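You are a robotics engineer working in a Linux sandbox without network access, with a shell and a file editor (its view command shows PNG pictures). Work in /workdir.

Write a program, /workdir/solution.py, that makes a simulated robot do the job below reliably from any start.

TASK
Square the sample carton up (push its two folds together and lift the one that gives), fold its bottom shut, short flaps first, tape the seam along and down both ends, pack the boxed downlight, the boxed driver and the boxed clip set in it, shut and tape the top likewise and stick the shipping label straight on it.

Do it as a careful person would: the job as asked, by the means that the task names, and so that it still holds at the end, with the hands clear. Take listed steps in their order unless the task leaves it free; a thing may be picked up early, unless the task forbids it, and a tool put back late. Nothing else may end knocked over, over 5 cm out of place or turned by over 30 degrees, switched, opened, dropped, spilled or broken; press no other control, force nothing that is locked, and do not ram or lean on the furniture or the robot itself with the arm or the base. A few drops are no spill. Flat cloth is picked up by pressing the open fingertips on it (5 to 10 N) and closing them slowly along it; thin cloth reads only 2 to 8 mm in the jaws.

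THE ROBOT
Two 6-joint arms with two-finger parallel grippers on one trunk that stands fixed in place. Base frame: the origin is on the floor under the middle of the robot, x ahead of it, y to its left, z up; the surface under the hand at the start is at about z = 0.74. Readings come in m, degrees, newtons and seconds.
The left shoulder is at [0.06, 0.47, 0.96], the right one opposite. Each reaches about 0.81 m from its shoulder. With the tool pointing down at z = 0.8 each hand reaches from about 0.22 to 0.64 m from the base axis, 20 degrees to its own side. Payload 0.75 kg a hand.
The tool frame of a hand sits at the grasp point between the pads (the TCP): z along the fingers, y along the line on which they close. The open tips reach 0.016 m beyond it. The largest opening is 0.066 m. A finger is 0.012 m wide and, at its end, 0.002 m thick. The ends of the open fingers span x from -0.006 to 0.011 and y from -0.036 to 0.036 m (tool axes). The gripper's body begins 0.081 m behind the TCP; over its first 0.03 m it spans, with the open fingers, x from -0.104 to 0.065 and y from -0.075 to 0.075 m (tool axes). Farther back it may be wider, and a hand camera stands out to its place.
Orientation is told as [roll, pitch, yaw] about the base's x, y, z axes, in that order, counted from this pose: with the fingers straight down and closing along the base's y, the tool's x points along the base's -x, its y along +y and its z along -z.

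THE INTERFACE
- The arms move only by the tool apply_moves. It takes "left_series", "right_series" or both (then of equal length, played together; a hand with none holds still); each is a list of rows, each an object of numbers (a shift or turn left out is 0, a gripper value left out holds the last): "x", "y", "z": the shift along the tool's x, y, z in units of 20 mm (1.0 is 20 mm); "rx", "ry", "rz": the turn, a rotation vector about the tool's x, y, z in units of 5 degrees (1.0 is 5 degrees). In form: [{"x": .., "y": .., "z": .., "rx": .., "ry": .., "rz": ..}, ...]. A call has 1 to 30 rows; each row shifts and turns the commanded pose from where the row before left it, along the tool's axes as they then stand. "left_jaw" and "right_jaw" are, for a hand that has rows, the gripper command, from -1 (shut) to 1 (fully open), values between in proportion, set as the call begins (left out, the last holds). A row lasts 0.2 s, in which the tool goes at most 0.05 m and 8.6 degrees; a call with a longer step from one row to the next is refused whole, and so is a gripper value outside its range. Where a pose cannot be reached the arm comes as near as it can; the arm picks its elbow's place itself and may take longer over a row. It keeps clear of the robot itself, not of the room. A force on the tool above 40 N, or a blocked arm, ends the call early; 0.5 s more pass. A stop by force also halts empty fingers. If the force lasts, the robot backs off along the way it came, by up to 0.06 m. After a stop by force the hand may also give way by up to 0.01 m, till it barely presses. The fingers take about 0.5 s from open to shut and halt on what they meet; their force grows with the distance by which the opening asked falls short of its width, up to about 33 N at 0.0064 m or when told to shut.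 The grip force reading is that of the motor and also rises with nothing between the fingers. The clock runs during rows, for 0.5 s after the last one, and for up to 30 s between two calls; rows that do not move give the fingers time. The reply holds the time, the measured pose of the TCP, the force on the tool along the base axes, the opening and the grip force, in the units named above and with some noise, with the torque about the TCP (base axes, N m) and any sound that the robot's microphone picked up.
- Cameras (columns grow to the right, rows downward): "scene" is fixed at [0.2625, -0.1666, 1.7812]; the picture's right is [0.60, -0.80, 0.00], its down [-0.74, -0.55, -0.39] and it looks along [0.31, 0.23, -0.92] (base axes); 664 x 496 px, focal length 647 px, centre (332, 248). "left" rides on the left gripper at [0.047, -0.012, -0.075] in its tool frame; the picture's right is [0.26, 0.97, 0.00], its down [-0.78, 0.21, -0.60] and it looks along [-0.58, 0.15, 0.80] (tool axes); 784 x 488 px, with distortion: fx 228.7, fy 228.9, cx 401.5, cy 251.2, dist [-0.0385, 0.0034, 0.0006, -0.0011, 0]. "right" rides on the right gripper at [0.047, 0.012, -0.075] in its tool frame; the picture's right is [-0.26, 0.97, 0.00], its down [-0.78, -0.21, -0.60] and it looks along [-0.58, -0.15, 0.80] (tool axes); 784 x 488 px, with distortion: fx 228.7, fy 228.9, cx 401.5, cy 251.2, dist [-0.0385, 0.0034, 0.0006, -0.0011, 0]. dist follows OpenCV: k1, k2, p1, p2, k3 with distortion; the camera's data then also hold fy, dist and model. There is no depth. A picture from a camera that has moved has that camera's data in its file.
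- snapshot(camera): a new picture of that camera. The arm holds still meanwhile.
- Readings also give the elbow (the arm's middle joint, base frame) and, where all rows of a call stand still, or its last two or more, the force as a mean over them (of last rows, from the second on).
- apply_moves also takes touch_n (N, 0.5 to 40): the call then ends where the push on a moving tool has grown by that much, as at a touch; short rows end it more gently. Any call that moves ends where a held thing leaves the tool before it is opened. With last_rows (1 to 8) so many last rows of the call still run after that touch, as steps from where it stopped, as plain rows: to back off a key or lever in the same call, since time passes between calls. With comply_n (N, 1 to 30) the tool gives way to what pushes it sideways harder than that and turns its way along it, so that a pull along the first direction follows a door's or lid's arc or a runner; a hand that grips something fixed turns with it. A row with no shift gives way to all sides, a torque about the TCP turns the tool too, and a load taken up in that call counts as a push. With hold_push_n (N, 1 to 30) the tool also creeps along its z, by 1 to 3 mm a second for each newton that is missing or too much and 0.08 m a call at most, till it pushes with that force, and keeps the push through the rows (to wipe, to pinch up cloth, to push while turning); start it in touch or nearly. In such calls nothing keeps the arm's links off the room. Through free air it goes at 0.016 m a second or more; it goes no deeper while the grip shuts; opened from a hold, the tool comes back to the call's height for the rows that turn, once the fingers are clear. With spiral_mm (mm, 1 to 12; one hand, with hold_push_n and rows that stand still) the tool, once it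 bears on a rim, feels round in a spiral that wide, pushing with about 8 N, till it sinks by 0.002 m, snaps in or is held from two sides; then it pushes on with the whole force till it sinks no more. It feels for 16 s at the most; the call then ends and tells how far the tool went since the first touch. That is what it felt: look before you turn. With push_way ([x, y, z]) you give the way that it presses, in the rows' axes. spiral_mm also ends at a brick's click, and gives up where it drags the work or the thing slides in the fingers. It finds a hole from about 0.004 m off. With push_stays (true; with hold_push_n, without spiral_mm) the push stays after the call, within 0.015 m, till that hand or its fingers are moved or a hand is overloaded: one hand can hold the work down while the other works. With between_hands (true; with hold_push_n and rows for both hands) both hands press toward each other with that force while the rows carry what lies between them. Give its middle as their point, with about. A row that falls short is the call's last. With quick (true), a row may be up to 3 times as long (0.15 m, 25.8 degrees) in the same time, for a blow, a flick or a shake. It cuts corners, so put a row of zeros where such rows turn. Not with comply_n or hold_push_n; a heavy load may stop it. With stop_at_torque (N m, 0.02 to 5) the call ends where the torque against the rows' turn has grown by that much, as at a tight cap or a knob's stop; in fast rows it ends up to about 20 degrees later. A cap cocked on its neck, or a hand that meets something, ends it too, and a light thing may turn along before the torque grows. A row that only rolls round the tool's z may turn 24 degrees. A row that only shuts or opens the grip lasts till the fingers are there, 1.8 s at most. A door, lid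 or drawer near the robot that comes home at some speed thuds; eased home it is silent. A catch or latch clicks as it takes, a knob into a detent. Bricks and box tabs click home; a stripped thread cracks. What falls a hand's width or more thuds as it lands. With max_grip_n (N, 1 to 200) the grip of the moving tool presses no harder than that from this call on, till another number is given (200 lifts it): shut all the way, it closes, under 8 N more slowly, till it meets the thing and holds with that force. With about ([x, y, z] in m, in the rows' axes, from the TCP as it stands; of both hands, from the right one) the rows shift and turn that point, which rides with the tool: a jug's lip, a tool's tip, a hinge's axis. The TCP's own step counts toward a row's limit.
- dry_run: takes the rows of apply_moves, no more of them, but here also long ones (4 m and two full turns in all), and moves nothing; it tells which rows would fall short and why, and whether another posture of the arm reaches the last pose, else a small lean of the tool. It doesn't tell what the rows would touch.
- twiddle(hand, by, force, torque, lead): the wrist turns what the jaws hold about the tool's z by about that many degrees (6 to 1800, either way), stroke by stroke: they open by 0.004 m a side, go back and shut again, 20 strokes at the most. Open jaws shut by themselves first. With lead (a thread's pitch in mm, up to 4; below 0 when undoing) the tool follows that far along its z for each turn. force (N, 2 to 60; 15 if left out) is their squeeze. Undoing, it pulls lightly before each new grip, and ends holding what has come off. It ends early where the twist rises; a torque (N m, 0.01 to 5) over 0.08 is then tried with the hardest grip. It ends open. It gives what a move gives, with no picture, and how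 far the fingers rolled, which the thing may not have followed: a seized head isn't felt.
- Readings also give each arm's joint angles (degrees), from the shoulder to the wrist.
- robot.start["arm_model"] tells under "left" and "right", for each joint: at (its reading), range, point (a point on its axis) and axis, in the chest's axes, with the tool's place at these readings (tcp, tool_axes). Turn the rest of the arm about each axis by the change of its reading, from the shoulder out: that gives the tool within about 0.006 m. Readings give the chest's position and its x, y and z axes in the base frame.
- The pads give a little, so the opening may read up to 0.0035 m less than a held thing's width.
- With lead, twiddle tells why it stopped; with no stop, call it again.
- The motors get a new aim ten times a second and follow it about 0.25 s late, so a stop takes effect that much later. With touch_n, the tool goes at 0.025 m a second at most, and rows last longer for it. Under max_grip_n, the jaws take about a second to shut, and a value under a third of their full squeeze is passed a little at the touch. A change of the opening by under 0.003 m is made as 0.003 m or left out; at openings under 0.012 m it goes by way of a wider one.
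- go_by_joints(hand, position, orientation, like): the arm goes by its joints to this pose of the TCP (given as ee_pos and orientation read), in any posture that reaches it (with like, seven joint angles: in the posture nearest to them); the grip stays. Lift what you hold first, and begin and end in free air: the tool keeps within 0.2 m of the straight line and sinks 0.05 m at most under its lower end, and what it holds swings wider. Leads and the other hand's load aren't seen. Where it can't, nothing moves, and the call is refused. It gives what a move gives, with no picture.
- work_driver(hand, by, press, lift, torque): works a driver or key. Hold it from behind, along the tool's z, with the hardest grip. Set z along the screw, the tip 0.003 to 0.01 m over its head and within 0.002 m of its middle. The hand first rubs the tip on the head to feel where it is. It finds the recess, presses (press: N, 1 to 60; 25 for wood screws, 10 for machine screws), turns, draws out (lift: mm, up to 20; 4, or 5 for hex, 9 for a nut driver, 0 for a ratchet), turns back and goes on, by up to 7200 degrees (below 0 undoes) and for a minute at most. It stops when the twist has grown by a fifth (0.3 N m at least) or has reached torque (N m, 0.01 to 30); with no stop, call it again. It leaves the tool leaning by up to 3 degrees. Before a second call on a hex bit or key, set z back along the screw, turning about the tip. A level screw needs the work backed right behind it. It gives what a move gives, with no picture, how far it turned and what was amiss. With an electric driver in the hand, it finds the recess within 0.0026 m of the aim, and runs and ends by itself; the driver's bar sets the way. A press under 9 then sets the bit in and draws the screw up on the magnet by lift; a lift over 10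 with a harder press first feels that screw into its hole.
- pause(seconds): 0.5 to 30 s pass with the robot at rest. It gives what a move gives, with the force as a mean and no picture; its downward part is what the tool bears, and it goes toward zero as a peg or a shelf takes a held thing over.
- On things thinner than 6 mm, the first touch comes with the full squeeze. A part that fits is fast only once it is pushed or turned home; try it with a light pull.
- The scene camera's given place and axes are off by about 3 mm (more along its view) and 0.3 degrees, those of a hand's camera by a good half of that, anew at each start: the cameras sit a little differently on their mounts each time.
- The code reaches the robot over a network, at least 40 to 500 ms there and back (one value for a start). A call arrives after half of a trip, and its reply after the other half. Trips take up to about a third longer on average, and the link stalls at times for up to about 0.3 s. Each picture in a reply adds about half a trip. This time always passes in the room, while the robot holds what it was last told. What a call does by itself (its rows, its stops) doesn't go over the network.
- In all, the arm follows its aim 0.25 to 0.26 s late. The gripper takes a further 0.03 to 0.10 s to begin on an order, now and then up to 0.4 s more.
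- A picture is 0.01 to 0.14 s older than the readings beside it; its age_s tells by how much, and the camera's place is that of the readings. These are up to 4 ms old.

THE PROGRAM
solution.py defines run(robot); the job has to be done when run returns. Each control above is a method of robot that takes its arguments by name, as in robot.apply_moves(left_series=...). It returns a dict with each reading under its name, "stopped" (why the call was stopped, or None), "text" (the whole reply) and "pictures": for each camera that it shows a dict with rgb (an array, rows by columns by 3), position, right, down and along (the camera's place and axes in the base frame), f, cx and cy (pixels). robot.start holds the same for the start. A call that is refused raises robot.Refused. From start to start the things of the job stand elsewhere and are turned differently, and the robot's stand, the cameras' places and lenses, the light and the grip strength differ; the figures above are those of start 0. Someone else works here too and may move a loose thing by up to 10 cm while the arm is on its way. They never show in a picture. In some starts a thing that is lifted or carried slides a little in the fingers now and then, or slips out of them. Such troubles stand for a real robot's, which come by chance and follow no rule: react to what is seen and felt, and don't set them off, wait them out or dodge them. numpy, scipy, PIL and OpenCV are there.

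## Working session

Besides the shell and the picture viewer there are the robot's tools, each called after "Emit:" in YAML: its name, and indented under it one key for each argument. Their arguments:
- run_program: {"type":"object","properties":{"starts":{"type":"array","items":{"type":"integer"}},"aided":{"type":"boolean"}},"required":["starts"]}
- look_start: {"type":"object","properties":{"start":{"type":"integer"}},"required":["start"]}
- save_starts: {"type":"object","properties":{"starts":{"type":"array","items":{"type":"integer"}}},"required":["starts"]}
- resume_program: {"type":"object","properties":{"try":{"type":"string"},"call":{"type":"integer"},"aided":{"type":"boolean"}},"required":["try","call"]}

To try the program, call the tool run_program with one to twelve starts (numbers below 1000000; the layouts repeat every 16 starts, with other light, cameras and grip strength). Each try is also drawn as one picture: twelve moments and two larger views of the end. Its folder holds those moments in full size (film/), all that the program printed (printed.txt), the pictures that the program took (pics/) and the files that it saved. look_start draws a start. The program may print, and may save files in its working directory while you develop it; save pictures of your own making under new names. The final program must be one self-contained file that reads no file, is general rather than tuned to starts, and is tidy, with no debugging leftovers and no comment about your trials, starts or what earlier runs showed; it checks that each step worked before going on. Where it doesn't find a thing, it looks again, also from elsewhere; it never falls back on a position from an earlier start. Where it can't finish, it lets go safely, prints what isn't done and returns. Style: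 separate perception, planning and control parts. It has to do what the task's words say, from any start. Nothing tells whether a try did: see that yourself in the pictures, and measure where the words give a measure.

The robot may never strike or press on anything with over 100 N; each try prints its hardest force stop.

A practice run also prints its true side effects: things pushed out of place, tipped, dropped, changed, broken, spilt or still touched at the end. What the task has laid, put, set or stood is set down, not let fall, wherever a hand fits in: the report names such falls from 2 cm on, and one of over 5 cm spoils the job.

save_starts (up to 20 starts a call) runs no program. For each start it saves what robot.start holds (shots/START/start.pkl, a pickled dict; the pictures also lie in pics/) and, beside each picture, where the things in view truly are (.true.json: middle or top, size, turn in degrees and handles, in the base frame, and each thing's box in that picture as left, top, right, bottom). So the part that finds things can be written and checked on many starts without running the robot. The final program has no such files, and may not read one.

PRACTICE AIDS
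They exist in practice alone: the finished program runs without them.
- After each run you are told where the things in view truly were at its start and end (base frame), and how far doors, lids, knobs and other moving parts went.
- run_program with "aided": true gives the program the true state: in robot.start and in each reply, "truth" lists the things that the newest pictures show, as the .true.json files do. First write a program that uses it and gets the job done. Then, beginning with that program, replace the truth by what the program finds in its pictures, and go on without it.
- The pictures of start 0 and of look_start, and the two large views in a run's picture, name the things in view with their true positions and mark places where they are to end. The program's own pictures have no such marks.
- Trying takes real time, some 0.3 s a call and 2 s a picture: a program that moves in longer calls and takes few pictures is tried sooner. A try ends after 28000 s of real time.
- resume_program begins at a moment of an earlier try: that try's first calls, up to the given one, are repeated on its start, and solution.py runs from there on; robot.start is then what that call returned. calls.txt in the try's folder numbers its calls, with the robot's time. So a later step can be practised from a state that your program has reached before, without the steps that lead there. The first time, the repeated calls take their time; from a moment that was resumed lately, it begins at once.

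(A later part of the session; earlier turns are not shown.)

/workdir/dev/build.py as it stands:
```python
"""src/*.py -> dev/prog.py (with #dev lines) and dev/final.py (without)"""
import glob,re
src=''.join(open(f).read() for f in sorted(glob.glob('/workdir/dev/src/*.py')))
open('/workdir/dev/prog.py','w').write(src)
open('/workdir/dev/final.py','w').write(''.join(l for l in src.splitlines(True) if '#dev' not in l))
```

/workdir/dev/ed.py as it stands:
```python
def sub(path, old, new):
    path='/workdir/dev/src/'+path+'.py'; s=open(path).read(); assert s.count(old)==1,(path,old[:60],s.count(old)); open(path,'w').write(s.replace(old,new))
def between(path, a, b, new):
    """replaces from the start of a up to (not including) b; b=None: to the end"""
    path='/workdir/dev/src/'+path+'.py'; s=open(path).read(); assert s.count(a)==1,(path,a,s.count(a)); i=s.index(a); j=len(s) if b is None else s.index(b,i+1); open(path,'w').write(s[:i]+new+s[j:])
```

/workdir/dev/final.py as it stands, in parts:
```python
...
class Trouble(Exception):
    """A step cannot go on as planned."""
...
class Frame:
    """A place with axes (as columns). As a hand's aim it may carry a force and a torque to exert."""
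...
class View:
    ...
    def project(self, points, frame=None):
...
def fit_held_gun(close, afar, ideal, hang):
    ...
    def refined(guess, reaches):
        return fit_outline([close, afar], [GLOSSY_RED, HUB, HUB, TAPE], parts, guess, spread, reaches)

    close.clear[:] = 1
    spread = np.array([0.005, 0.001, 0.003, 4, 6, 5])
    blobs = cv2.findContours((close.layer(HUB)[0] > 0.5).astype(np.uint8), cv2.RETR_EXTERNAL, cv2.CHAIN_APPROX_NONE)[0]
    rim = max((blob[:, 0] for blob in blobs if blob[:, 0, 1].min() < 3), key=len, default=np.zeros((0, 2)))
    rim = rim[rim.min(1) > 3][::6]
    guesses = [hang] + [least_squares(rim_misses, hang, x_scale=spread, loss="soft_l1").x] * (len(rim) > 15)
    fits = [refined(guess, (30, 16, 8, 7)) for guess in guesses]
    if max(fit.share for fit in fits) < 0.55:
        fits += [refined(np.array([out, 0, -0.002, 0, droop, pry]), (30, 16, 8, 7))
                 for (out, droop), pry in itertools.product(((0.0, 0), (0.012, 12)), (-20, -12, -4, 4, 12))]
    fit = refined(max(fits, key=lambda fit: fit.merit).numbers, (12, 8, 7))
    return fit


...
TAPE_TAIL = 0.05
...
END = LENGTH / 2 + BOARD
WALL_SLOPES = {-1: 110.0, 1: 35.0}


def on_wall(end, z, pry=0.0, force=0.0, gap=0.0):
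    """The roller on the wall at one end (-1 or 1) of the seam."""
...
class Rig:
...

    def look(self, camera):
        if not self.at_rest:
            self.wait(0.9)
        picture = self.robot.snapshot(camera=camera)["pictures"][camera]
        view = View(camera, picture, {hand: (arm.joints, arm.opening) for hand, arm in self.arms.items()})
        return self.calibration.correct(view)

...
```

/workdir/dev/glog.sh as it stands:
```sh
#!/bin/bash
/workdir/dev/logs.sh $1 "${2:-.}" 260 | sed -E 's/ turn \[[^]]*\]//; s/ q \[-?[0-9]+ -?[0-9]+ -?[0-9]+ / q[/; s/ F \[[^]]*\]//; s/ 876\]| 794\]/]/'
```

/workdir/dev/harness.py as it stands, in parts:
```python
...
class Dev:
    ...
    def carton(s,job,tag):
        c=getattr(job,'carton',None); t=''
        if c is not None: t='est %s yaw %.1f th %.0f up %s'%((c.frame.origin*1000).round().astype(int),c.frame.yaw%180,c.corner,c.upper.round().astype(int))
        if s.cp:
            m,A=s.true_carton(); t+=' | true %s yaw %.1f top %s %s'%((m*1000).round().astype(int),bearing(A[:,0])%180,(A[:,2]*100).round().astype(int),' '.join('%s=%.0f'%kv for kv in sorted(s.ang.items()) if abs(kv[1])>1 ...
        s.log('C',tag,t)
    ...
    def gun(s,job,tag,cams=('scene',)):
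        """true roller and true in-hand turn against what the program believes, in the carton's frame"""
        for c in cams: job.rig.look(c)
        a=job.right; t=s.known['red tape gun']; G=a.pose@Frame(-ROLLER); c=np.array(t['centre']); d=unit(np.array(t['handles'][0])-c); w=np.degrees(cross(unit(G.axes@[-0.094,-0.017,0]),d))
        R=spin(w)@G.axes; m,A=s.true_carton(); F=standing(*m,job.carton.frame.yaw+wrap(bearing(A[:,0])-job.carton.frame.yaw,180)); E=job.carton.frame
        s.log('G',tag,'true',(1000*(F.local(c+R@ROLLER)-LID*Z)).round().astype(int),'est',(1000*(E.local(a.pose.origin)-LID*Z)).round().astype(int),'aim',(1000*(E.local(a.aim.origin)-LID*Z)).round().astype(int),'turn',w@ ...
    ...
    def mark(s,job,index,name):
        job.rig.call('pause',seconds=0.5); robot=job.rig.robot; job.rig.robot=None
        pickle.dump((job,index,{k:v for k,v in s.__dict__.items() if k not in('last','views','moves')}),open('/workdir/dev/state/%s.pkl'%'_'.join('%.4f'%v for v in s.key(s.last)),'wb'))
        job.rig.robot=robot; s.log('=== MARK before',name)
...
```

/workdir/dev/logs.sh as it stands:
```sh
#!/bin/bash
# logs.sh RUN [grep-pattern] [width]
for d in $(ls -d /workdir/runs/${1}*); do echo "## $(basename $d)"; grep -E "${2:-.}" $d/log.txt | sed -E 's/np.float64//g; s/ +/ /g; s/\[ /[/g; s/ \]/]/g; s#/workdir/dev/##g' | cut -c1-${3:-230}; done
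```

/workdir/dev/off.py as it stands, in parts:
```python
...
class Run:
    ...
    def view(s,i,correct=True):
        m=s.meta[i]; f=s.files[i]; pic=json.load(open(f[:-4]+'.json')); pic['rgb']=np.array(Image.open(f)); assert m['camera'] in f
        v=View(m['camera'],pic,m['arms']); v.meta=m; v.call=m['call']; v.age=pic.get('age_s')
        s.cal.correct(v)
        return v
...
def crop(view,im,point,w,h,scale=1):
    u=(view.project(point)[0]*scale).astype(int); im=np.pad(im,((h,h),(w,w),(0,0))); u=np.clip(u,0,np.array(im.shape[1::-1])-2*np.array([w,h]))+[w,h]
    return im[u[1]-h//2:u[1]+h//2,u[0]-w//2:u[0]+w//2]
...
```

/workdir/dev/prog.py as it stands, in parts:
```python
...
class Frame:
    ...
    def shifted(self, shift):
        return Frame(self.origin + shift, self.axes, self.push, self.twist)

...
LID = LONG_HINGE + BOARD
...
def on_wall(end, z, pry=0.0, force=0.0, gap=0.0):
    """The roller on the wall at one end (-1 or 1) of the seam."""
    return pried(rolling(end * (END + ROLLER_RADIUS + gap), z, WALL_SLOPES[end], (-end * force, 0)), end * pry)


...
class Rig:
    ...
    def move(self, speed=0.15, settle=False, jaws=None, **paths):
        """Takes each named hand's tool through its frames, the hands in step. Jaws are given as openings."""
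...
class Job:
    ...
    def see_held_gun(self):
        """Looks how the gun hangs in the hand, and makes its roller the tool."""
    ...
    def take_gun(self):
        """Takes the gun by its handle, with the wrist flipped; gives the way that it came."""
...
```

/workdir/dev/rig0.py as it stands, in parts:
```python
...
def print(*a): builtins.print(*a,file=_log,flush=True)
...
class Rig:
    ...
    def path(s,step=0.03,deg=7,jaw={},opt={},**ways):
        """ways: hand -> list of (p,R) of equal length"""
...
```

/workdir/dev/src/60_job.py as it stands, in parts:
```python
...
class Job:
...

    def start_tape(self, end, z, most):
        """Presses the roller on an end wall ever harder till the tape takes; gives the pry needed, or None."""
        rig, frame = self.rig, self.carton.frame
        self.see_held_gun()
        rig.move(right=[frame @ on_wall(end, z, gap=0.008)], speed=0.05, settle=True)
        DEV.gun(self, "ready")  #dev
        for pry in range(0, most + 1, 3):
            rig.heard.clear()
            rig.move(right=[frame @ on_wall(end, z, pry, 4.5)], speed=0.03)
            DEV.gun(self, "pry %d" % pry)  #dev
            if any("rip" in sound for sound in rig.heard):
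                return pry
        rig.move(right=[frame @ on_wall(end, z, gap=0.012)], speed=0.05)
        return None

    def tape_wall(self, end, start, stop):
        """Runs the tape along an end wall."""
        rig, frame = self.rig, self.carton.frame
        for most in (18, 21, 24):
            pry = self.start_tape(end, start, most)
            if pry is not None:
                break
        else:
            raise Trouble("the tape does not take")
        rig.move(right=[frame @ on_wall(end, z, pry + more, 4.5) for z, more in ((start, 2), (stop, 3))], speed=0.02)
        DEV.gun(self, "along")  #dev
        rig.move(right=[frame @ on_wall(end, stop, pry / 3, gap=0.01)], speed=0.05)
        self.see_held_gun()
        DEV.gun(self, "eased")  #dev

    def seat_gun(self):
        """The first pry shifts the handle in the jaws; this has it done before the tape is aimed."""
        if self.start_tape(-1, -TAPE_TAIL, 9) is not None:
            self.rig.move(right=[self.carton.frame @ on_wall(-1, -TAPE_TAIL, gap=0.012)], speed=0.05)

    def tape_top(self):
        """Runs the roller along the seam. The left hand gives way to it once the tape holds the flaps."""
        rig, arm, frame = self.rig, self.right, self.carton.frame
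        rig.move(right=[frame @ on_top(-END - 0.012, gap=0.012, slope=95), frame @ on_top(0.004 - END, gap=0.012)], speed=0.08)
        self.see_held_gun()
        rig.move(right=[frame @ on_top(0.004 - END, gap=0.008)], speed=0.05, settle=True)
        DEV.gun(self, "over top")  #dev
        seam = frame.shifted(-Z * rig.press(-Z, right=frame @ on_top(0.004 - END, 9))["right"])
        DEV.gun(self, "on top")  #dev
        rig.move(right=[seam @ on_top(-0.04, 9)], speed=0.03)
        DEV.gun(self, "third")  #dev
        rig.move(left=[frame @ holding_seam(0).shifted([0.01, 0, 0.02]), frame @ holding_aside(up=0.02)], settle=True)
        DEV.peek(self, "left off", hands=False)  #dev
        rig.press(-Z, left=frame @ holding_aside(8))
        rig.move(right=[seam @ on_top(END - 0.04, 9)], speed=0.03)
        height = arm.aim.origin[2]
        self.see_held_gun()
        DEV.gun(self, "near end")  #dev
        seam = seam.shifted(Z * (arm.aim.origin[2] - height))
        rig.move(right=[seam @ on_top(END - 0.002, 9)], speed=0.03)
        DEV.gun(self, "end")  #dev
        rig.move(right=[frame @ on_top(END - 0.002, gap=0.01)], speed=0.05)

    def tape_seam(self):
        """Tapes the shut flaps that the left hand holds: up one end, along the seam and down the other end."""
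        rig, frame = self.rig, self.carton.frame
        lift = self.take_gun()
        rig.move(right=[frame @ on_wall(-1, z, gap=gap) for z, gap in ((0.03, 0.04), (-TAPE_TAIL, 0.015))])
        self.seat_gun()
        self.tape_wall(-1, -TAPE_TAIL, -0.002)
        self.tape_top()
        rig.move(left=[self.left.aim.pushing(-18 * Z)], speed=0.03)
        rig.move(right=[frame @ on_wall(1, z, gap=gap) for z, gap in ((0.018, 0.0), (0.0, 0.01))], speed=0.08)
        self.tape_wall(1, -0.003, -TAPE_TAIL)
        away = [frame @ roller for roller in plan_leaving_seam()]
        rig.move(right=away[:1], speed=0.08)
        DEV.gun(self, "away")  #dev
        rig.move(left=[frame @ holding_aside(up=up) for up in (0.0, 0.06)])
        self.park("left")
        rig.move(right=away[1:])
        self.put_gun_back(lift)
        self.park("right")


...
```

```bash
cd /workdir && dev/glog.sh 069 | tail -75
```

```text
## 069_start11
237/554 RESUMED 0.15
237/554 lift 7 7 -20 9.776500099358856
242/562 T est [434. -426. 769.] -16 red tape gun [428 -428 769] yaw -16.0 tilt 0
242/562 lift 7 7 -20 9.87068085985672
255/585 in hand [-1. 1.1 -1.5 -6.7 1. -0.3] 132 219
259/592 in hand [0.9 0.1 -1.4 -7.1 0.1 -0.4] 183 257
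265/600 G ready true [-140 -5 -47] est [-143 -1 -48] aim [-142 0 -50] tw -0.01 op 22.0 box [389 -41] 152 q[-59 -40 72]
268/602 G pry 0 true [-135 -11 -53] est [-132 -2 -50] aim [-135 0 -50] tw -0.43 op 22.0 box [389 -41] 152 q[-58 -40 71]
271/605 G pry 3 true [-134 -12 -53] est [-123 -2 -45] aim [-126 0 -45] tw -0.52 op 22.7 box [389 -41] 152 q[-59 -40 74]
274/608 G pry 6 true [-135 -14 -53] est [-116 -1 -38] aim [-117 0 -39] tw -0.63 op 23.4 box [389 -41] 152 q[-60 -39 78]
277/611 G pry 9 true [-135 -12 -53] est [-109 -2 -32] aim [-109 0 -32] tw -0.65 op 24.1 box [388 -41] 152 q[-60 -39 81]
281/614 in hand [4.2 -1. -1.1 -1.1 9.1 2.] 157 227
285/620 G ready true [-139 -4 -49] est [-143 0 -49] aim [-143 0 -50] tw 0.01 op 21.8 box [388 -41] 152 q[-82 -45 95]
288/623 G pry 0 true [-135 -6 -61] est [-132 1 -56] aim [-135 0 -50] tw -0.56 op 22.5 box [388 -41] 152 q[-82 -44 94]
291/626 G pry 3 true [-134 -7 -59] est [-123 0 -49] aim [-126 0 -45] tw -0.59 op 23.2 box [388 -41] 152 q[-82 -45 97]
294/628 G pry 6 true [-135 -7 -58] est [-114 0 -41] aim [-117 0 -39] tw -0.62 op 24.1 box [388 -41] 152 q[-82 -46 100]
297/631 G pry 9 true [-136 -8 -58] est [-108 -1 -35] aim [-109 0 -32] tw -0.71 op 24.8 box [388 -41] 152 q[-82 -46 103]
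300/634 G pry 12 true [-135 -8 -55] est [-104 0 -28] aim [-102 0 -26] tw -0.78 op 25.4 box [387 -42] 152 q[-82 -46 105]
301/635 HEARD rip
303/637 G pry 15 true [-134 -6 -53] est [-99 0 -21] aim [-94 0 -19] tw -0.92 op 26.1 box [386 -42] 152 q[-82 -47 108]
304/641 HEARD rip, rip
306/642 G along true [-135 -4 -13] est [-92 1 26] aim [-87 0 37] tw -0.83 op 27.2 box [385 -43] 152 q[-89 -47 121]
310/646 in hand [11.7 -0.4 -1.7 0.9 15.8 5.] 148 257
311/646 G eased true [-137 -28 -10] est [-138 -23 -12] aim [-137 -23 -5] tw 0.01 op 22.7 box [385 -43] 152 q[-90 -45 110]
315/650 in hand [12.1 -1.1 -1.5 0.5 16. 0.2] 156 252
319/656 G over top true [-121 -6 18] est [-120 0 19] aim [-119 0 19] tw 0.14 op 21.8 box [385 -43] 152 q[-86 -29 73]
320/658 HEARD rip
323/660 G on top true [-134 0 -4] est [-132 8 -4] aim [-119 0 8] tw -0.46 op 21.8 box [385 -43] 152 q[-84 -29 67]
324/664 HEARD rip
326/665 G third true [-137 9 -14] est [-72 17 -24] aim [-40 0 -3] tw -0.87 op 26.5 box [382 -45] 152 q[-69 -19 54]
332/677 C left off est [394 -37] yaw 152.1 th 91 up [90 90 90 90] | true [313 9 877] yaw 163.0 top [0 0 -100] bb=90 fb=90 lb=94 rb=94 th=92
335/685 HEARD rip
338/687 in hand [16.3 1.3 5.8 -2.7 10.5 11.] 83 249
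339/687 G near end true [-137 14 -14] est [-6 42 -21] aim [44 28 -3] tw -1.56 op 29.9 box [313 8] 163 q[-2 -8 -10]
340/694 HEARD rip
342/695 G end true [-113 -13 11] est [66 1 -1] aim [121 0 -3] tw -2.06 op 42.5 box [313 8] 163 q[48 -12 -47]
343/696 HEARD rip
345/701 HEARD snap
348/702 EXC return self.f(x, *self.args, **self.kwargs)
 ~~~~~~^^^^^^^^^^^^^^^^^^^^^^^^^^^^^^
 File "prog.py", line 910, in rim_misses
 eye, ways = gun.local(close.frame.origin), close.rays(rim) @ gun.axes
 ~~~~~~~~~~^^^^^
 File "prog.py", line 480, in rays
 straight = cv2.undistortPoints(((pixels - self.centre) / self.focal)[:, None], np.eye(3), self.distortion)
cv2.error: OpenCV(4.12.0) /io/opencv/modules/calib3d/src/undistort.dispatch.cpp:347: error: (-215:Assertion failed) CV_IS_MAT(_src) && CV_IS_MAT(_dst) && (_src->rows == 1 || _src->cols == 1) && (_dst->rows == 1 || _dst->cols == 1) && _src->cols + _src->rows - 
348/702 END real 105 s
```

```bash
cd /workdir && cp solution.py dev/exp/look_walls.py && cat > solution.py <<'EOF'
import sys; sys.path.insert(0,'/workdir/dev')
import harness
from prog import *
def f(job,dev,mark):
    rig=job.rig; F=job.carton.frame
    job.lift=job.take_gun()
    rig.move(right=[F @ on_wall(-1, z, gap=gap) for z, gap in ((0.03, 0.04), (-0.04, 0.015))])
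    job.see_held_gun(); mark('at wall')
    G=F.shifted(F.axes[:,1]*0.007)
    rig.move(right=[G @ on_wall(-1,-0.04,gap=0.008)],speed=0.05,settle=True)
    for pry,force in ((-2,2),(0,3),(3,4),(6,4.5),(9,4.5)):
        for z in (-0.04,-0.025,-0.008,-0.025,-0.04):
            rig.move(right=[G@on_wall(-1,z,pry,force)],speed=0.02); dev.gun(job,'p%d z%.0f'%(pry,z*1000))
        if rig.heard: break
    rig.move(right=[G @ on_wall(-1,-0.04,gap=0.012)],speed=0.05); job.see_held_gun()
def run(robot): harness.run(robot,extra=f,skip=True)
EOF
```

```text
(no output)
```

Emit:
resume_program:
  try: "064_start11"
  call: 237
  aided: true

```text
start 11: the program ran to its end; ended at 575 s after 9 calls; force stops 0; side effects: order back bottom is still touched; order front bottom is still touched; picture: runs/070_start11/film.png
truly, at the start (base frame, m): sample carton middle [0.378, 0.009, 0.742], turned -102.0 degrees; boxed downlight middle [0.495, 0.324, 0.761], turned -60.0 degrees; sample carton inside top [0.334, 0.018, 0.828], turned -102.0 degrees; boxed driver middle [0.305, 0.422, 0.756], turned 6.0 degrees; boxed clip set middle [0.321, 0.292, 0.755], turned -37.0 degrees; shipping label middle [0.66, -0.255, 0.815], turned -91.0 degrees; sample carton back wall middle [0.343, -0.158, 0.752], turned to 178.0 degrees (shut 90.0, open 0.0); sample carton back bottom flap middle [0.251, -0.138, 0.752], turned to 0.0 degrees (shut 90.0, open 0.0); sample carton left wall middle [0.385, 0.043, 0.749], turned to 2.0 degrees (shut 90.0, open 0.0); sample carton back top flap middle [0.434, -0.177, 0.752], turned to 0.0 degrees (shut 90.0, open 0.0); sample carton front bottom flap middle [0.286, 0.028, 0.742], turned to 0.0 degrees (shut 90.0,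 open 0.0); sample carton left bottom flap middle [0.297, 0.062, 0.749], turned to 0.0 degrees (shut 90.0, open 0.0); sample carton front top flap middle [0.469, -0.011, 0.742], turned to 0.0 degrees (shut 90.0, open 0.0); sample carton left top flap middle [0.473, 0.024, 0.749], turned to 0.0 degrees (shut 90.0, open 0.0); leaflet middle [0.727, 0.136, 0.873], turned -86.0 degrees; red tape gun middle [0.428, -0.428, 0.769], turned -16.0 degrees
truly, at the end (base frame, m): sample carton middle [0.347, -0.117, 0.876], turned -28.0 degrees; boxed downlight middle [0.495, 0.324, 0.761], turned -60.0 degrees; sample carton inside top [0.388, -0.04, 0.921], turned -28.0 degrees; boxed driver middle [0.305, 0.422, 0.756], turned 6.0 degrees; boxed clip set middle [0.318, 0.339, 0.755], turned 0.0 degrees; shipping label middle [0.66, -0.255, 0.815], turned -91.0 degrees; sample carton left bottom flap middle [0.32, -0.005, 0.92], turned to 93.6 degrees (shut 90.0, open 0.0); sample carton back bottom flap middle [0.412, -0.004, 0.929], turned to 87.2 degrees (shut 90.0, open 0.0); sample carton front bottom flap middle [0.367, -0.079, 0.929], turned to 88.0 degrees (shut 90.0, open 0.0); sample carton left wall middle [0.282, 0.016, 0.876], turned to 88.3 degrees (shut 90.0, open 0.0); sample carton back wall middle [0.432, 0.035, 0.876], turned to 91.7 degrees (shut 90.0, open 0.0); sample carton right bottom flap middle [0.46, -0.077, 0.92], turned to 94.2 degrees (shut 90.0, open 0.0); sample carton left top flap middle [0.282, 0.016, 0.787], turned to -0.0 degrees (shut 90.0, open 0.0); sample carton right wall middle [0.498, -0.098, 0.876], turned to 88.3 degrees (shut 90.0, open 0.0); sample carton back top flap middle [0.433, 0.035, 0.783], turned to -0.8 degrees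 (shut 90.0, open 0.0); red tape gun middle [0.484, -0.379, 0.769], turned -25.0 degrees
truly, parts that move: sample carton back wall turns from 90 (shut) to 0 (open) degrees: 178 at the start, 91.6 to 178 on the way, 91.7 at the end; sample carton back bottom flap turns from 90 (shut) to 0 (open) degrees: 0 at the start, 0 to 90.4 on the way, 87.2 at the end; sample carton left wall turns from 90 (shut) to 0 (open) degrees: 2 at the start, 2 to 88.4 on the way, 88.3 at the end; sample carton back top flap turns from 90 (shut) to 0 (open) degrees: 0 at the start, -0.8 to 0 on the way, -0.8 at the end; sample carton front bottom flap turns from 90 (shut) to 0 (open) degrees: 0 at the start, 0 to 90.3 on the way, 88 at the end; sample carton left bottom flap turns from 90 (shut) to 0 (open) degrees: 0 at the start, 0 to 93.6 on the way, 93.6 at the end; sample carton front top flap turns from 90 (shut) to 0 (open) degrees: 0 at the start, 0 to 1.3 on the way, 1.3 at the end; sample carton left top flap turns from 90 (shut) to 0 (open) degrees: 0 at the start, 0 to 0 on the way, -0 at the end
```

```bash
cd /workdir && dev/logs.sh 070 . 260 | sed -E 's/ q \[.*//; s/ 876\].*/]/' | tail -42
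```

```text
## 070_start11
237/554 RESUMED 0.15
237/554 lift 7 7 -20 9.776500099358856
242/562 T est [434. -427. 769.] -16 red tape gun [428 -428 769] yaw -16.0 tilt 0
242/562 lift 7 7 -20 9.857641773033748
246/574 STOPPED stopped in row 25 (right hand): the held thing left the tool; the commanded pose is now the measured one
246/574 EXC File "prog.py", line 2037, in take_gun
 rig.move(right=lift.rollers(), speed=0.1)
 ~~~~~~~~^^^^^^^^^^^^^^^^^^^^^^^^^^^^^^^^^
 File "prog.py", line 1611, in move
 self.check(self.call("apply_moves", **series), arms)
 ~~~~~~~~~~^^^^^^^^^^^^^^^^^^^^^^^^^^^^^^^^^^^^^^^^^^
 File "prog.py", line 1620, in check
 raise Trouble(f"a move was stopped: {reply['stopped']}")
prog.Trouble: a move was stopped: stopped in row 25 (right hand): the held thing left the tool; the commanded pose is now the measured one
246/574 END real 14 s
```

```bash
cd /workdir && ls runs/070_start11/film runs/070_start11/pics | head -30; tail -4 runs/070_start11/calls.txt | cut -c1-300; cat runs/070_start11/printed.txt | head
```

```text
runs/070_start11/film:
00_553s.png
01_553s.png
02_553s.png
03_562s.png
04_562s.png
05_562s.png
06_562s.png
07_562s.png
08_562s.png
09_575s.png
10_575s.png
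11_575s.png

runs/070_start11/pics:
287_scene.json
287_scene.png
288_right.json
288_right.png
243 564.3 s apply_moves
244 566.7 s apply_moves
245 568.5 s apply_moves
246 574.5 s apply_moves
```

```bash
cd /workdir && python3 -c "
from PIL import Image
a=[Image.open('runs/070_start11/film/'+n) for n in ('08_562s.png','09_575s.png')]
print(a[0].size)
w,h=a[0].size
im=Image.new('RGB',(2*w,h)); [im.paste(x,(i*w,0)) for i,x in enumerate(a)]; im.save('pics/m.png')"
```

```text
(640, 400)
```

View /workdir/pics/m.png

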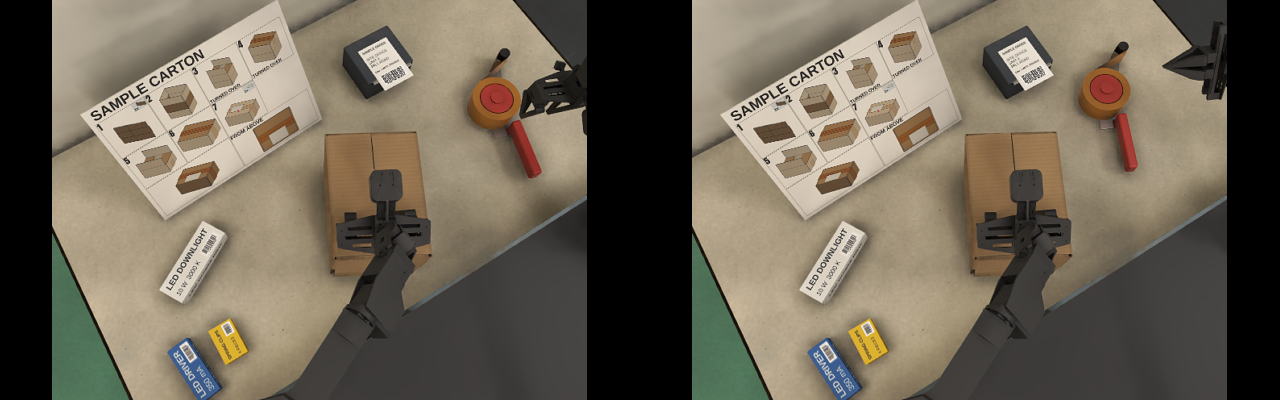

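Emit:
resume_program:
  try: "064_start11"
  call: 237
  aided: true

```text
start 11: the program ran to its end; ended at 678 s after 102 calls; force stops 0; side effects: order back bottom is still touched; order front bottom is still touched; order gun is still touched; picture: runs/071_start11/film.png
truly, at the start (base frame, m): sample carton middle [0.378, 0.009, 0.742], turned -102.0 degrees; boxed downlight middle [0.495, 0.324, 0.761], turned -60.0 degrees; sample carton inside top [0.334, 0.018, 0.828], turned -102.0 degrees; boxed driver middle [0.305, 0.422, 0.756], turned 6.0 degrees; boxed clip set middle [0.321, 0.292, 0.755], turned -37.0 degrees; shipping label middle [0.66, -0.255, 0.815], turned -91.0 degrees; sample carton back wall middle [0.343, -0.158, 0.752], turned to 178.0 degrees (shut 90.0, open 0.0); sample carton back bottom flap middle [0.251, -0.138, 0.752], turned to 0.0 degrees (shut 90.0, open 0.0); sample carton left wall middle [0.385, 0.043, 0.749], turned to 2.0 degrees (shut 90.0, open 0.0); sample carton back top flap middle [0.434, -0.177, 0.752], turned to 0.0 degrees (shut 90.0, open 0.0); sample carton front bottom flap middle [0.286, 0.028, 0.742], turned to 0.0 degrees (shut 90.0, open 0.0); sample carton left bottom flap middle [0.297, 0.062, 0.749], turned to 0.0 degrees (shut 90.0, open 0.0); sample carton front top flap middle [0.469, -0.011, 0.742], turned to 0.0 degrees (shut 90.0, open 0.0); sample carton left top flap middle [0.473, 0.024, 0.749], turned to 0.0 degrees (shut 90.0, open 0.0); leaflet middle [0.727, 0.136, 0.873], turned -86.0 degrees; red tape gun middle [0.428, -0.428, 0.769], turned -16.0 degrees
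truly, at the end (base frame, m): sample carton middle [0.344, -0.117, 0.876], turned -28.0 degrees; boxed downlight middle [0.495, 0.324, 0.761], turned -60.0 degrees; sample carton inside top [0.385, -0.041, 0.921], turned -28.0 degrees; boxed driver middle [0.305, 0.422, 0.756], turned 6.0 degrees; boxed clip set middle [0.318, 0.339, 0.755], turned 0.0 degrees; shipping label middle [0.66, -0.255, 0.815], turned -91.0 degrees; sample carton left bottom flap middle [0.317, -0.006, 0.921], turned to 93.5 degrees (shut 90.0, open 0.0); sample carton back bottom flap middle [0.409, -0.004, 0.927], turned to 90.4 degrees (shut 90.0, open 0.0); sample carton front bottom flap middle [0.364, -0.079, 0.927], turned to 90.3 degrees (shut 90.0, open 0.0); red tape gun middle [0.602, -0.153, 1.012], turned 121.0 degrees; sample carton left wall middle [0.279, 0.015, 0.876], turned to 88.4 degrees (shut 90.0, open 0.0); sample carton back wall middle [0.43, 0.034, 0.876], turned to 91.6 degrees (shut 90.0, open 0.0); sample carton right bottom flap middle [0.457, -0.078, 0.92], turned to 94.1 degrees (shut 90.0, open 0.0); sample carton left top flap middle [0.279, 0.015, 0.786], turned to -0.0 degrees (shut 90.0, open 0.0); sample carton right wall middle [0.495, -0.099, 0.876], turned to 88.4 degrees (shut 90.0, open 0.0); sample carton back top flap middle [0.43, 0.035, 0.783], turned to -1.1 degrees (shut 90.0, open 0.0)
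truly, parts that move: sample carton back wall turns from 90 (shut) to 0 (open) degrees: 178 at the start, 91.6 to 178 on the way, 91.6 at the end; sample carton back bottom flap turns from 90 (shut) to 0 (open) degrees: 0 at the start, 0 to 90.4 on the way, 90.4 at the end; sample carton left wall turns from 90 (shut) to 0 (open) degrees: 2 at the start, 2 to 88.4 on the way, 88.4 at the end; sample carton back top flap turns from 90 (shut) to 0 (open) degrees: 0 at the start, -1.1 to 0 on the way, -1.1 at the end; sample carton front bottom flap turns from 90 (shut) to 0 (open) degrees: 0 at the start, 0 to 90.3 on the way, 90.3 at the end; sample carton left bottom flap turns from 90 (shut) to 0 (open) degrees: 0 at the start, 0 to 93.6 on the way, 93.5 at the end; sample carton front top flap turns from 90 (shut) to 0 (open) degrees: 0 at the start, 0 to 1.3 on the way, 1.3 at the end; sample carton left top flap turns from 90 (shut) to 0 (open) degrees: 0 at the start, 0 to 0 on the way, -0 at the end
```

```bash
cd /workdir && dev/logs.sh 071 . 260 | sed -E 's/ q \[.*//; s/ 876\].*/]/' | tail -42
```

```text
## 071_start11
237/554 RESUMED 0.15
237/554 lift 7 7 -20 9.776500099358856
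242/562 T est [434. -426. 769.] -16 red tape gun [428 -428 769] yaw -16.0 tilt 0
242/562 lift 7 7 -20 9.870367320251233
252/581 in hand [0.7 1. -1.5 -6.5 0.3 -0.4] 128 219
256/588 in hand [2.2 0.1 -1.3 -7.1 -0.7 -0.5] 174 258
257/590 === MARK before at wall
263/596 G p-2 z-40 true [-135 1 -41] est [-137 5 -42] aim [-140 7 -43] turn [-0.1 0.8 0.6] F [-6 -5 -5] tw -0.24 op 22.0 box [389 -41]
266/600 G p-2 z-25 true [-135 0 -27] est [-136 5 -27] aim [-140 7 -28] turn [-0.2 1.3 0.6] F [-1 0 -8] tw -0.14 op 22.0 box [389 -41]
269/603 G p-2 z-8 true [-137 0 -10] est [-136 5 -9] aim [-140 7 -11] turn [-0.2 1.1 1.4] F [-1 -1 -8] tw -0.17 op 22.0 box [389 -41]
272/606 G p-2 z-25 true [-137 -3 -20] est [-136 3 -19] aim [-140 7 -28] turn [-0.3 1.4 1.5] F [-2 0 -1] tw -0.30 op 22.0 box [389 -41]
275/610 G p-2 z-40 true [-134 -2 -33] est [-135 4 -32] aim [-140 7 -43] turn [-0.2 1.2 1.] F [-2 0 -3] tw -0.21 op 22.0 box [389 -41]
278/612 G p0 z-40 true [-134 -5 -34] est [-131 5 -31] aim [-134 7 -40] turn [-0.4 2.5 2.3] F [1 4 -3] tw -0.45 op 22.0 box [389 -41]
281/616 G p0 z-25 true [-135 -6 -29] est [-130 6 -24] aim [-134 7 -25] turn [-0.5 3. 3.1] F [-2 0 -8] tw -0.39 op 22.1 box [389 -41]
284/619 G p0 z-8 true [-137 -7 -11] est [-129 6 -6] aim [-134 7 -8] turn [-0.6 3.4 3.7] F [-2 -1 -7] tw -0.38 op 22.1 box [389 -41]
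287/622 G p0 z-25 true [-136 -12 -20] est [-129 3 -14] aim [-134 7 -25] turn [-0.7 4. 3.5] F [-4 0 -1] tw -0.32 op 22.1 box [389 -41]
290/626 G p0 z-40 true [-136 -12 -35] est [-129 4 -29] aim [-134 7 -40] turn [-0.8 4.3 3.6] F [-2 0 -2] tw -0.28 op 22.1 box [388 -41]
293/629 G p3 z-40 true [-136 -12 -36] est [-121 5 -25] aim [-126 7 -35] turn [-0.8 4.5 6.5] F [2 5 -5] tw -0.58 op 22.9 box [388 -41]
296/632 G p3 z-25 true [-135 -11 -30] est [-120 6 -18] aim [-126 7 -20] turn [-0.9 4.7 6.5] F [-3 0 -8] tw -0.51 op 22.9 box [388 -41]
299/635 G p3 z-8 true [-137 -14 -14] est [-120 5 -2] aim [-126 7 -3] turn [-0.9 4.9 7.] F [-2 -1 -8] tw -0.54 op 22.9 box [388 -41]
302/639 G p3 z-25 true [-134 -14 -21] est [-120 4 -10] aim [-126 7 -20] turn [-0.9 4.7 6.3] F [-4 -1 -1] tw -0.54 op 22.9 box [388 -41]
305/642 G p3 z-40 true [-135 -14 -35] est [-120 3 -24] aim [-126 7 -35] turn [-0.8 4.5 6.5] F [-3 0 -1] tw -0.42 op 22.9 box [388 -41]
308/645 G p6 z-40 true [-135 -15 -39] est [-112 4 -22] aim [-117 7 -29] turn [-0.9 5.2 9.2] F [0 3 -5] tw -0.61 op 23.6 box [388 -41]
311/648 G p6 z-25 true [-135 -16 -31] est [-111 5 -13] aim [-117 7 -14] turn [-1. 5.4 9.6] F [-4 -1 -9] tw -0.60 op 23.8 box [388 -41]
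314/651 G p6 z-8 true [-136 -16 -15] est [-111 5 4] aim [-117 7 3] turn [-1. 5.8 10.2] F [-3 0 -8] tw -0.57 op 23.8 box [388 -41]
317/655 G p6 z-25 true [-136 -16 -22] est [-110 4 -3] aim [-117 7 -14] turn [-1. 5.3 10.4] F [-3 0 -3] tw -0.52 op 23.8 box [388 -41]
320/658 G p6 z-40 true [-136 -17 -38] est [-110 4 -18] aim [-117 7 -29] turn [-1. 5.4 10.5] F [-3 0 -1] tw -0.47 op 23.8 box [387 -42]
323/661 G p9 z-40 true [-137 -18 -38] est [-108 6 -15] aim [-109 7 -22] turn [-1.1 6.3 11.8] F [0 4 -5] tw -0.68 op 24.1 box [387 -42]
326/664 G p9 z-25 true [-134 -17 -29] est [-106 7 -6] aim [-109 7 -7] turn [-1.1 6.3 11.6] F [-4 -1 -7] tw -0.54 op 24.3 box [387 -42]
329/668 G p9 z-8 true [-136 -18 -14] est [-106 7 10] aim [-109 7 10] turn [-1.2 6.7 12.1] F [-2 -1 -7] tw -0.48 op 24.3 box [387 -42]
332/671 G p9 z-25 true [-135 -21 -21] est [-106 6 2] aim [-109 7 -7] turn [-1.3 7. 11.6] F [-4 -1 -2] tw -0.48 op 24.3 box [387 -42]
335/674 G p9 z-40 true [-137 -21 -37] est [-105 5 -13] aim [-109 7 -22] turn [-1.2 6.7 12.5] F [-4 0 -1] tw -0.39 op 24.3 box [387 -42]
339/678 in hand [6.2 -0.9 -0.7 -1.5 8.6 1.7] 159 230
339/678 END real 89 s
```

```bash
cd /workdir && cat > /tmp/e.py <<'EOF'
from ed import *
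between('60_job','    def start_tape(','    def tape_top(','''    def tape_wall(self, end, start, stop):
        """Presses the roller on an end wall ever harder till the tape takes, and runs it along the wall."""
        rig = self.rig
        for drift, most in zip(WALL_DRIFTS[end], (18, 21, 24)):
            self.see_held_gun()
            frame = self.carton.frame @ Frame(-drift * Y)
            rig.move(right=[frame @ on_wall(end, start, gap=0.008)], speed=0.05, settle=True)
            DEV.gun(self, "ready")  #dev
            rig.heard.clear()
            for pry in range(9, most + 1, 3):
                rig.move(right=[frame @ on_wall(end, start, pry, 4.5)], speed=0.04)
                DEV.gun(self, "pry %d" % pry)  #dev
                if rig.has_heard("rip"):
                    rig.move(right=[frame @ on_wall(end, z, pry + 3, 4.5) for z in (start, stop)], speed=0.03)
                    DEV.gun(self, "along")  #dev
                    rig.move(right=[frame @ on_wall(end, stop, pry / 3, gap=0.01)], speed=0.05)
                    self.see_held_gun()
                    return
            rig.move(right=[frame @ on_wall(end, start, gap=0.012)], speed=0.05)
        raise Trouble("the tape does not take")

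''')
sub('60_job','        self.seat_gun()\n        self.tape_wall(-1, -TAPE_TAIL, -0.002)\n','        self.tape_wall(-1, 0.005 - TAPE_TAIL, 0.0)\n')
sub('47_plan_tape','WALL_SLOPES = {-1: 110.0, 1: 35.0}\n','WALL_SLOPES = {-1: 110.0, 1: 35.0}\n# How far the roller wanders sideways at the first, second and third press, as the handle shifts in the jaws.\nWALL_DRIFTS = {-1: (-0.009, -0.004, -0.004), 1: (0.0, 0.0, 0.0)}\n')
sub('50_control','    def look(self, camera):','''    def has_heard(self, sound):
        return any(sound in heard for heard in self.heard)

    def look(self, camera):''')
s=open('/workdir/dev/src/60_job.py').read().replace('0.004 - END','0.014 - END'); open('/workdir/dev/src/60_job.py','w').write(s)
sub('30_perception',"    guesses = [hang] + [least_squares(rim_misses, hang, x_scale=spread, loss=\"soft_l1\").x] * (len(rim) > 15)\n","    guesses = [hang, least_squares(rim_misses, hang, x_scale=spread, loss=\"soft_l1\").x] if len(rim) > 15 else [hang]\n")
EOF
./py /tmp/e.py && python3 dev/build.py && cp dev/exp/look_walls.py solution.py
```

```text
(no output)
```

Emit:
resume_program:
  try: "064_start11"
  call: 237
  aided: true

```text
start 11: the program ran to its end; ended at 812 s after 174 calls; force stops 0; side effects: none; picture: runs/072_start11/film.png
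truly, at the start (base frame, m): sample carton middle [0.378, 0.009, 0.742], turned -102.0 degrees; boxed downlight middle [0.495, 0.324, 0.761], turned -60.0 degrees; sample carton inside top [0.334, 0.018, 0.828], turned -102.0 degrees; boxed driver middle [0.305, 0.422, 0.756], turned 6.0 degrees; boxed clip set middle [0.321, 0.292, 0.755], turned -37.0 degrees; shipping label middle [0.66, -0.255, 0.815], turned -91.0 degrees; sample carton back wall middle [0.343, -0.158, 0.752], turned to 178.0 degrees (shut 90.0, open 0.0); sample carton back bottom flap middle [0.251, -0.138, 0.752], turned to 0.0 degrees (shut 90.0, open 0.0); sample carton left wall middle [0.385, 0.043, 0.749], turned to 2.0 degrees (shut 90.0, open 0.0); sample carton back top flap middle [0.434, -0.177, 0.752], turned to 0.0 degrees (shut 90.0, open 0.0); sample carton front bottom flap middle [0.286, 0.028, 0.742], turned to 0.0 degrees (shut 90.0, open 0.0); sample carton left bottom flap middle [0.297, 0.062, 0.749], turned to 0.0 degrees (shut 90.0, open 0.0); sample carton front top flap middle [0.469, -0.011, 0.742], turned to 0.0 degrees (shut 90.0, open 0.0); sample carton left top flap middle [0.473, 0.024, 0.749], turned to 0.0 degrees (shut 90.0, open 0.0); leaflet middle [0.727, 0.136, 0.873], turned -86.0 degrees; red tape gun middle [0.428, -0.428, 0.769], turned -16.0 degrees
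truly, at the end (base frame, m): sample carton middle [0.345, -0.118, 0.876], turned -28.0 degrees; boxed downlight middle [0.495, 0.324, 0.761], turned -60.0 degrees; sample carton inside top [0.386, -0.041, 0.921], turned -28.0 degrees; boxed driver middle [0.305, 0.422, 0.756], turned 6.0 degrees; boxed clip set middle [0.318, 0.339, 0.755], turned 0.0 degrees; shipping label middle [0.66, -0.255, 0.815], turned -91.0 degrees; red tape gun middle [0.428, -0.424, 0.769], turned -12.0 degrees
truly, parts that move: sample carton back wall turns from 90 (shut) to 0 (open) degrees: 178 at the start, 91.6 to 178 on the way, 91.7 at the end; sample carton back bottom flap turns from 90 (shut) to 0 (open) degrees: 0 at the start, 0 to 90.4 on the way, 90.4 at the end; sample carton left wall turns from 90 (shut) to 0 (open) degrees: 2 at the start, 2 to 88.4 on the way, 88.3 at the end; sample carton back top flap turns from 90 (shut) to 0 (open) degrees: 0 at the start, -2 to 0 on the way, -1 at the end; sample carton front bottom flap turns from 90 (shut) to 0 (open) degrees: 0 at the start, 0 to 90.4 on the way, 89.8 at the end; sample carton left bottom flap turns from 90 (shut) to 0 (open) degrees: 0 at the start, 0 to 93.6 on the way, 93.5 at the end; sample carton front top flap turns from 90 (shut) to 0 (open) degrees: 0 at the start, 0 to 1.5 on the way, 1.5 at the end; sample carton left top flap turns from 90 (shut) to 0 (open) degrees: 0 at the start, 0 to 0 on the way, -0 at the end
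```

```bash
cd /workdir && dev/glog.sh 072 | tail -75
```

```text
## 072_start11
237/554 RESUMED 0.15
237/554 lift 7 7 -20 9.776500099358856
242/562 T est [434. -427. 769.] -16 red tape gun [428 -428 769] yaw -16.0 tilt 0
242/562 lift 7 7 -20 9.857641773033748
249/577 in hand [-0.4 0.8 -1.9 -6.6 0.9 -0.3] 132 220
253/583 in hand [1.6 0.3 -2.1 -7.1 -0.2 -0.4] 178 258
259/591 G ready true [-138 6 -41] est [-142 8 -43] aim [-142 9 -45] tw -0.07 op 22.0 box [389 -41] 152 q[-60 -40 72]
260/593 HEARD rip
262/594 G pry 9 true [-136 0 -49] est [-110 10 -27] aim [-109 9 -27] tw -0.69 op 24.1 box [389 -41] 152 q[-61 -40 82]
265/599 G along true [-135 -3 -6] est [-102 9 23] aim [-102 9 24] tw -0.61 op 25.0 box [388 -42] 152 q[-69 -37 95]
269/602 in hand [5.7 -1. -1.1 -1.2 7.6 3.] 152 235
273/606 in hand [5.4 -0.9 -1.6 0.4 9.9 0.3] 155 267
279/614 G over top true [-109 -3 19] est [-109 0 20] aim [-110 0 19] tw 0.13 op 21.8 box [388 -42] 152 q[-85 -26 72]
280/616 HEARD snap, rip
283/619 G on top true [-108 0 8] est [-111 0 9] aim [-110 0 9] tw 0.02 op 21.8 box [388 -42] 152 q[-81 -26 67]
284/622 HEARD rip, rip
286/624 G third true [-46 2 9] est [-47 2 10] aim [-40 0 9] tw -0.07 op 21.8 box [388 -42] 152 q[-70 -18 58]
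291/634 C left off est [394 -37] yaw 152.1 th 91 up [90 90 90 90] | true [388 -42 876] yaw 151.9 top [0 0 -100] bb=90 fb=90 lb=94 rb=94 th=88
294/642 HEARD rip, rip, rip
297/644 in hand [5.5 -0.5 -1.2 0. 9.2 0.] 140 266
298/644 G near end true [76 2 9] est [79 5 11] aim [84 3 9] tw -0.10 op 21.8 box [387 -43] 152 q[1 -6 -9]
299/649 HEARD rip
301/651 G end true [115 -2 9] est [115 0 12] aim [121 0 9] tw -0.10 op 21.8 box [387 -43] 152 q[40 -9 -47]
307/658 in hand [9.1 -0.3 -0.4 0.3 9.6 -0.9] 143 276
313/668 G ready true [143 -8 -4] est [142 0 -4] aim [143 0 -3] tw 0.33 op 21.8 box [387 -43] 152 q[67 -41 -109]
316/672 G pry 9 true [97 -7 23] est [97 2 22] aim [114 0 20] tw 0.44 op 21.8 box [387 -43] 152 q[65 -44 -116]
319/674 G pry 12 true [92 -7 31] est [91 1 30] aim [109 0 29] tw 0.43 op 21.8 box [387 -43] 152 q[64 -44 -118]
320/676 HEARD snap
322/677 G pry 15 true [85 -8 42] est [85 1 39] aim [103 0 37] tw 0.48 op 21.8 box [387 -43] 152 q[64 -45 -121]
325/680 G pry 18 true [82 -5 49] est [80 2 47] aim [98 0 46] tw 0.40 op 21.8 box [387 -43] 152 q[63 -46 -123]
329/684 in hand [8.8 -0.2 -1.3 0.1 10.3 -0.6] 132 259
335/694 G ready true [144 -6 -2] est [142 0 -1] aim [142 0 -3] tw 0.39 op 21.8 box [387 -43] 152 q[67 -42 -108]
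338/697 G pry 9 true [97 -4 22] est [96 0 23] aim [114 0 20] tw 0.43 op 21.8 box [387 -43] 152 q[64 -43 -115]
341/700 G pry 12 true [92 -3 33] est [91 2 33] aim [109 0 29] tw 0.42 op 21.8 box [387 -43] 152 q[64 -44 -118]
344/703 G pry 15 true [86 -2 44] est [85 3 45] aim [103 0 37] tw 0.36 op 21.8 box [387 -43] 152 q[64 -45 -121]
347/706 G pry 18 true [81 -1 54] est [81 3 53] aim [98 0 46] tw 0.43 op 21.8 box [387 -43] 152 q[63 -46 -123]
350/708 G pry 21 true [79 -1 62] est [77 3 63] aim [94 0 56] tw 0.41 op 21.8 box [387 -43] 152 q[63 -46 -125]
354/712 in hand [9.1 -0.2 -0.2 0.2 9.6 -1.1] 141 272
360/722 G ready true [142 -6 -3] est [142 3 -4] aim [143 0 -3] tw 0.35 op 21.8 box [387 -43] 152 q[68 -42 -110]
361/724 HEARD rip
363/726 G pry 9 true [96 -6 23] est [95 2 22] aim [114 0 20] tw 0.46 op 21.8 box [387 -43] 152 q[65 -44 -116]
364/728 HEARD snap, rip
366/730 G along true [88 -10 9] est [90 -3 1] aim [109 0 -18] tw -0.57 op 22.0 box [387 -43] 152 q[57 -48 -112]
367/732 HEARD rip
370/733 in hand [10.1 -0.1 -0.4 -3.5 4.9 9.3] 124 274
371/739 HEARD snap
373/740 G away true [216 11 30] est [163 2 57] aim [164 0 60] tw 0.22 op 22.9 box [387 -43] 152 q[44 -59 -65]
380/752 in hand [10.9 -1.7 -0. 1.1 4.8 -2.8] 160 281
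381/752 G back true [-39 151 54] est [-38 157 55] aim [-38 156 56] tw 0.13 op 22.1 box [388 -42] 152 q[-79 -27 67]
381/752 lay 7 -20 1.0 9.884689001929615
386/766 T down red tape gun [432 -423 773] yaw -12.0 tilt 2
386/766 r [372 -424 751] miss [3 0 2 0 -1 0] op 22 q[-165 -35 4] |
391/772 T laid red tape gun [428 -424 769] yaw -12.0 tilt 0
394/780 === MARK before end
411/812 END real 196 s
```

```bash
cd /workdir && cat > dev/lastpics.py <<'EOF'
import sys,glob
from PIL import Image
d=sorted(glob.glob('/workdir/runs/%s*'%sys.argv[1]))[-1]; F=sorted(glob.glob(d+'/pics/*.png'))[-int(sys.argv[2]):]
ims=[]
for f in F:
    im=Image.open(f); w,h=im.size
    ims.append(im.crop((200,0,620,400)) if 'scene' not in f else im.crop((220,80,500,346)).resize((420,400),Image.BICUBIC))
o=Image.new('RGB',(420*len(ims),400)); [o.paste(x,(420*i,0)) for i,x in enumerate(ims)]; o.save('/workdir/pics/m.png')
EOF
python3 dev/lastpics.py 072 3
```

```text
(no output)
```

View /workdir/pics/m.png

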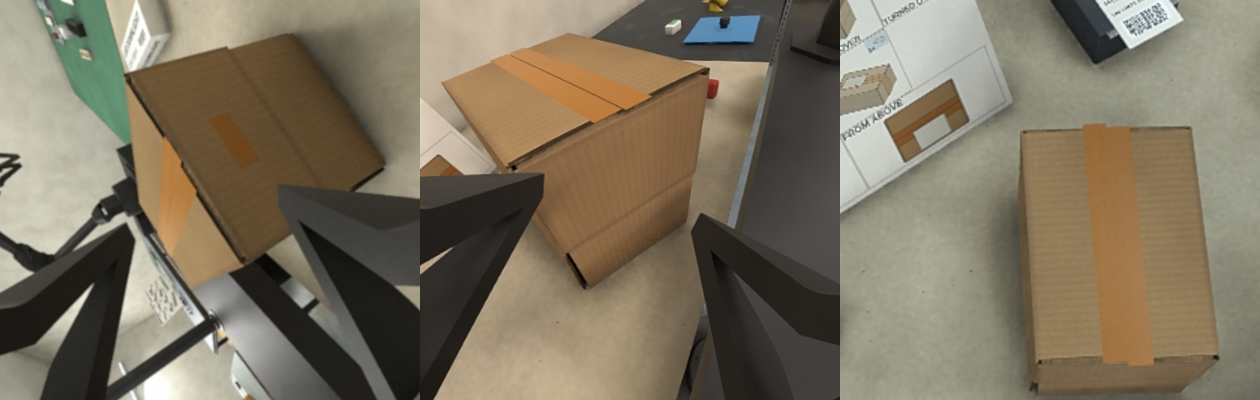

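```bash
cd /workdir && cat > dev/walls.py <<'EOF'
from off import *
def rect(v,F,o,u,w,su,sw,px=0.0005):
    U,W=np.meshgrid(np.arange(*su,px),np.arange(*sw,px)); P=F.at(np.array(o)+U[...,None]*np.array(u)+W[...,None]*np.array(w)).reshape(-1,3)
    at=v.project(P).astype('f4').reshape(*U.shape,2); im=cv2.remap(v.rgb.astype('u1'),at,None,cv2.INTER_CUBIC)
    for k in np.arange(0,sw[1],0.01): im[int((k-sw[0])/px),:12]=255
    return im
if __name__=='__main__':
    ims=[]
    for run in sys.argv[1:]:
        r=Run(run); F=r.job.carton.frame; n=len(r.meta)
        for i,e in ((n-3,-1),(n-2,1)): ims.append(rect(r.view(i),F,[e*END,0,LID],Y,-Z,(-.06,.06),(-.01,.09)))
        ims.append(rect(r.view(n-1),F,[0,0,LID],X,Y,(-.14,.14),(-.05,.05)))
    Image.fromarray(np.vstack([np.hstack(ims[k:k+3]) for k in range(0,len(ims),3)])).save('/workdir/pics/m.png')
EOF
./py dev/walls.py 072
```

```text
(no output)
```

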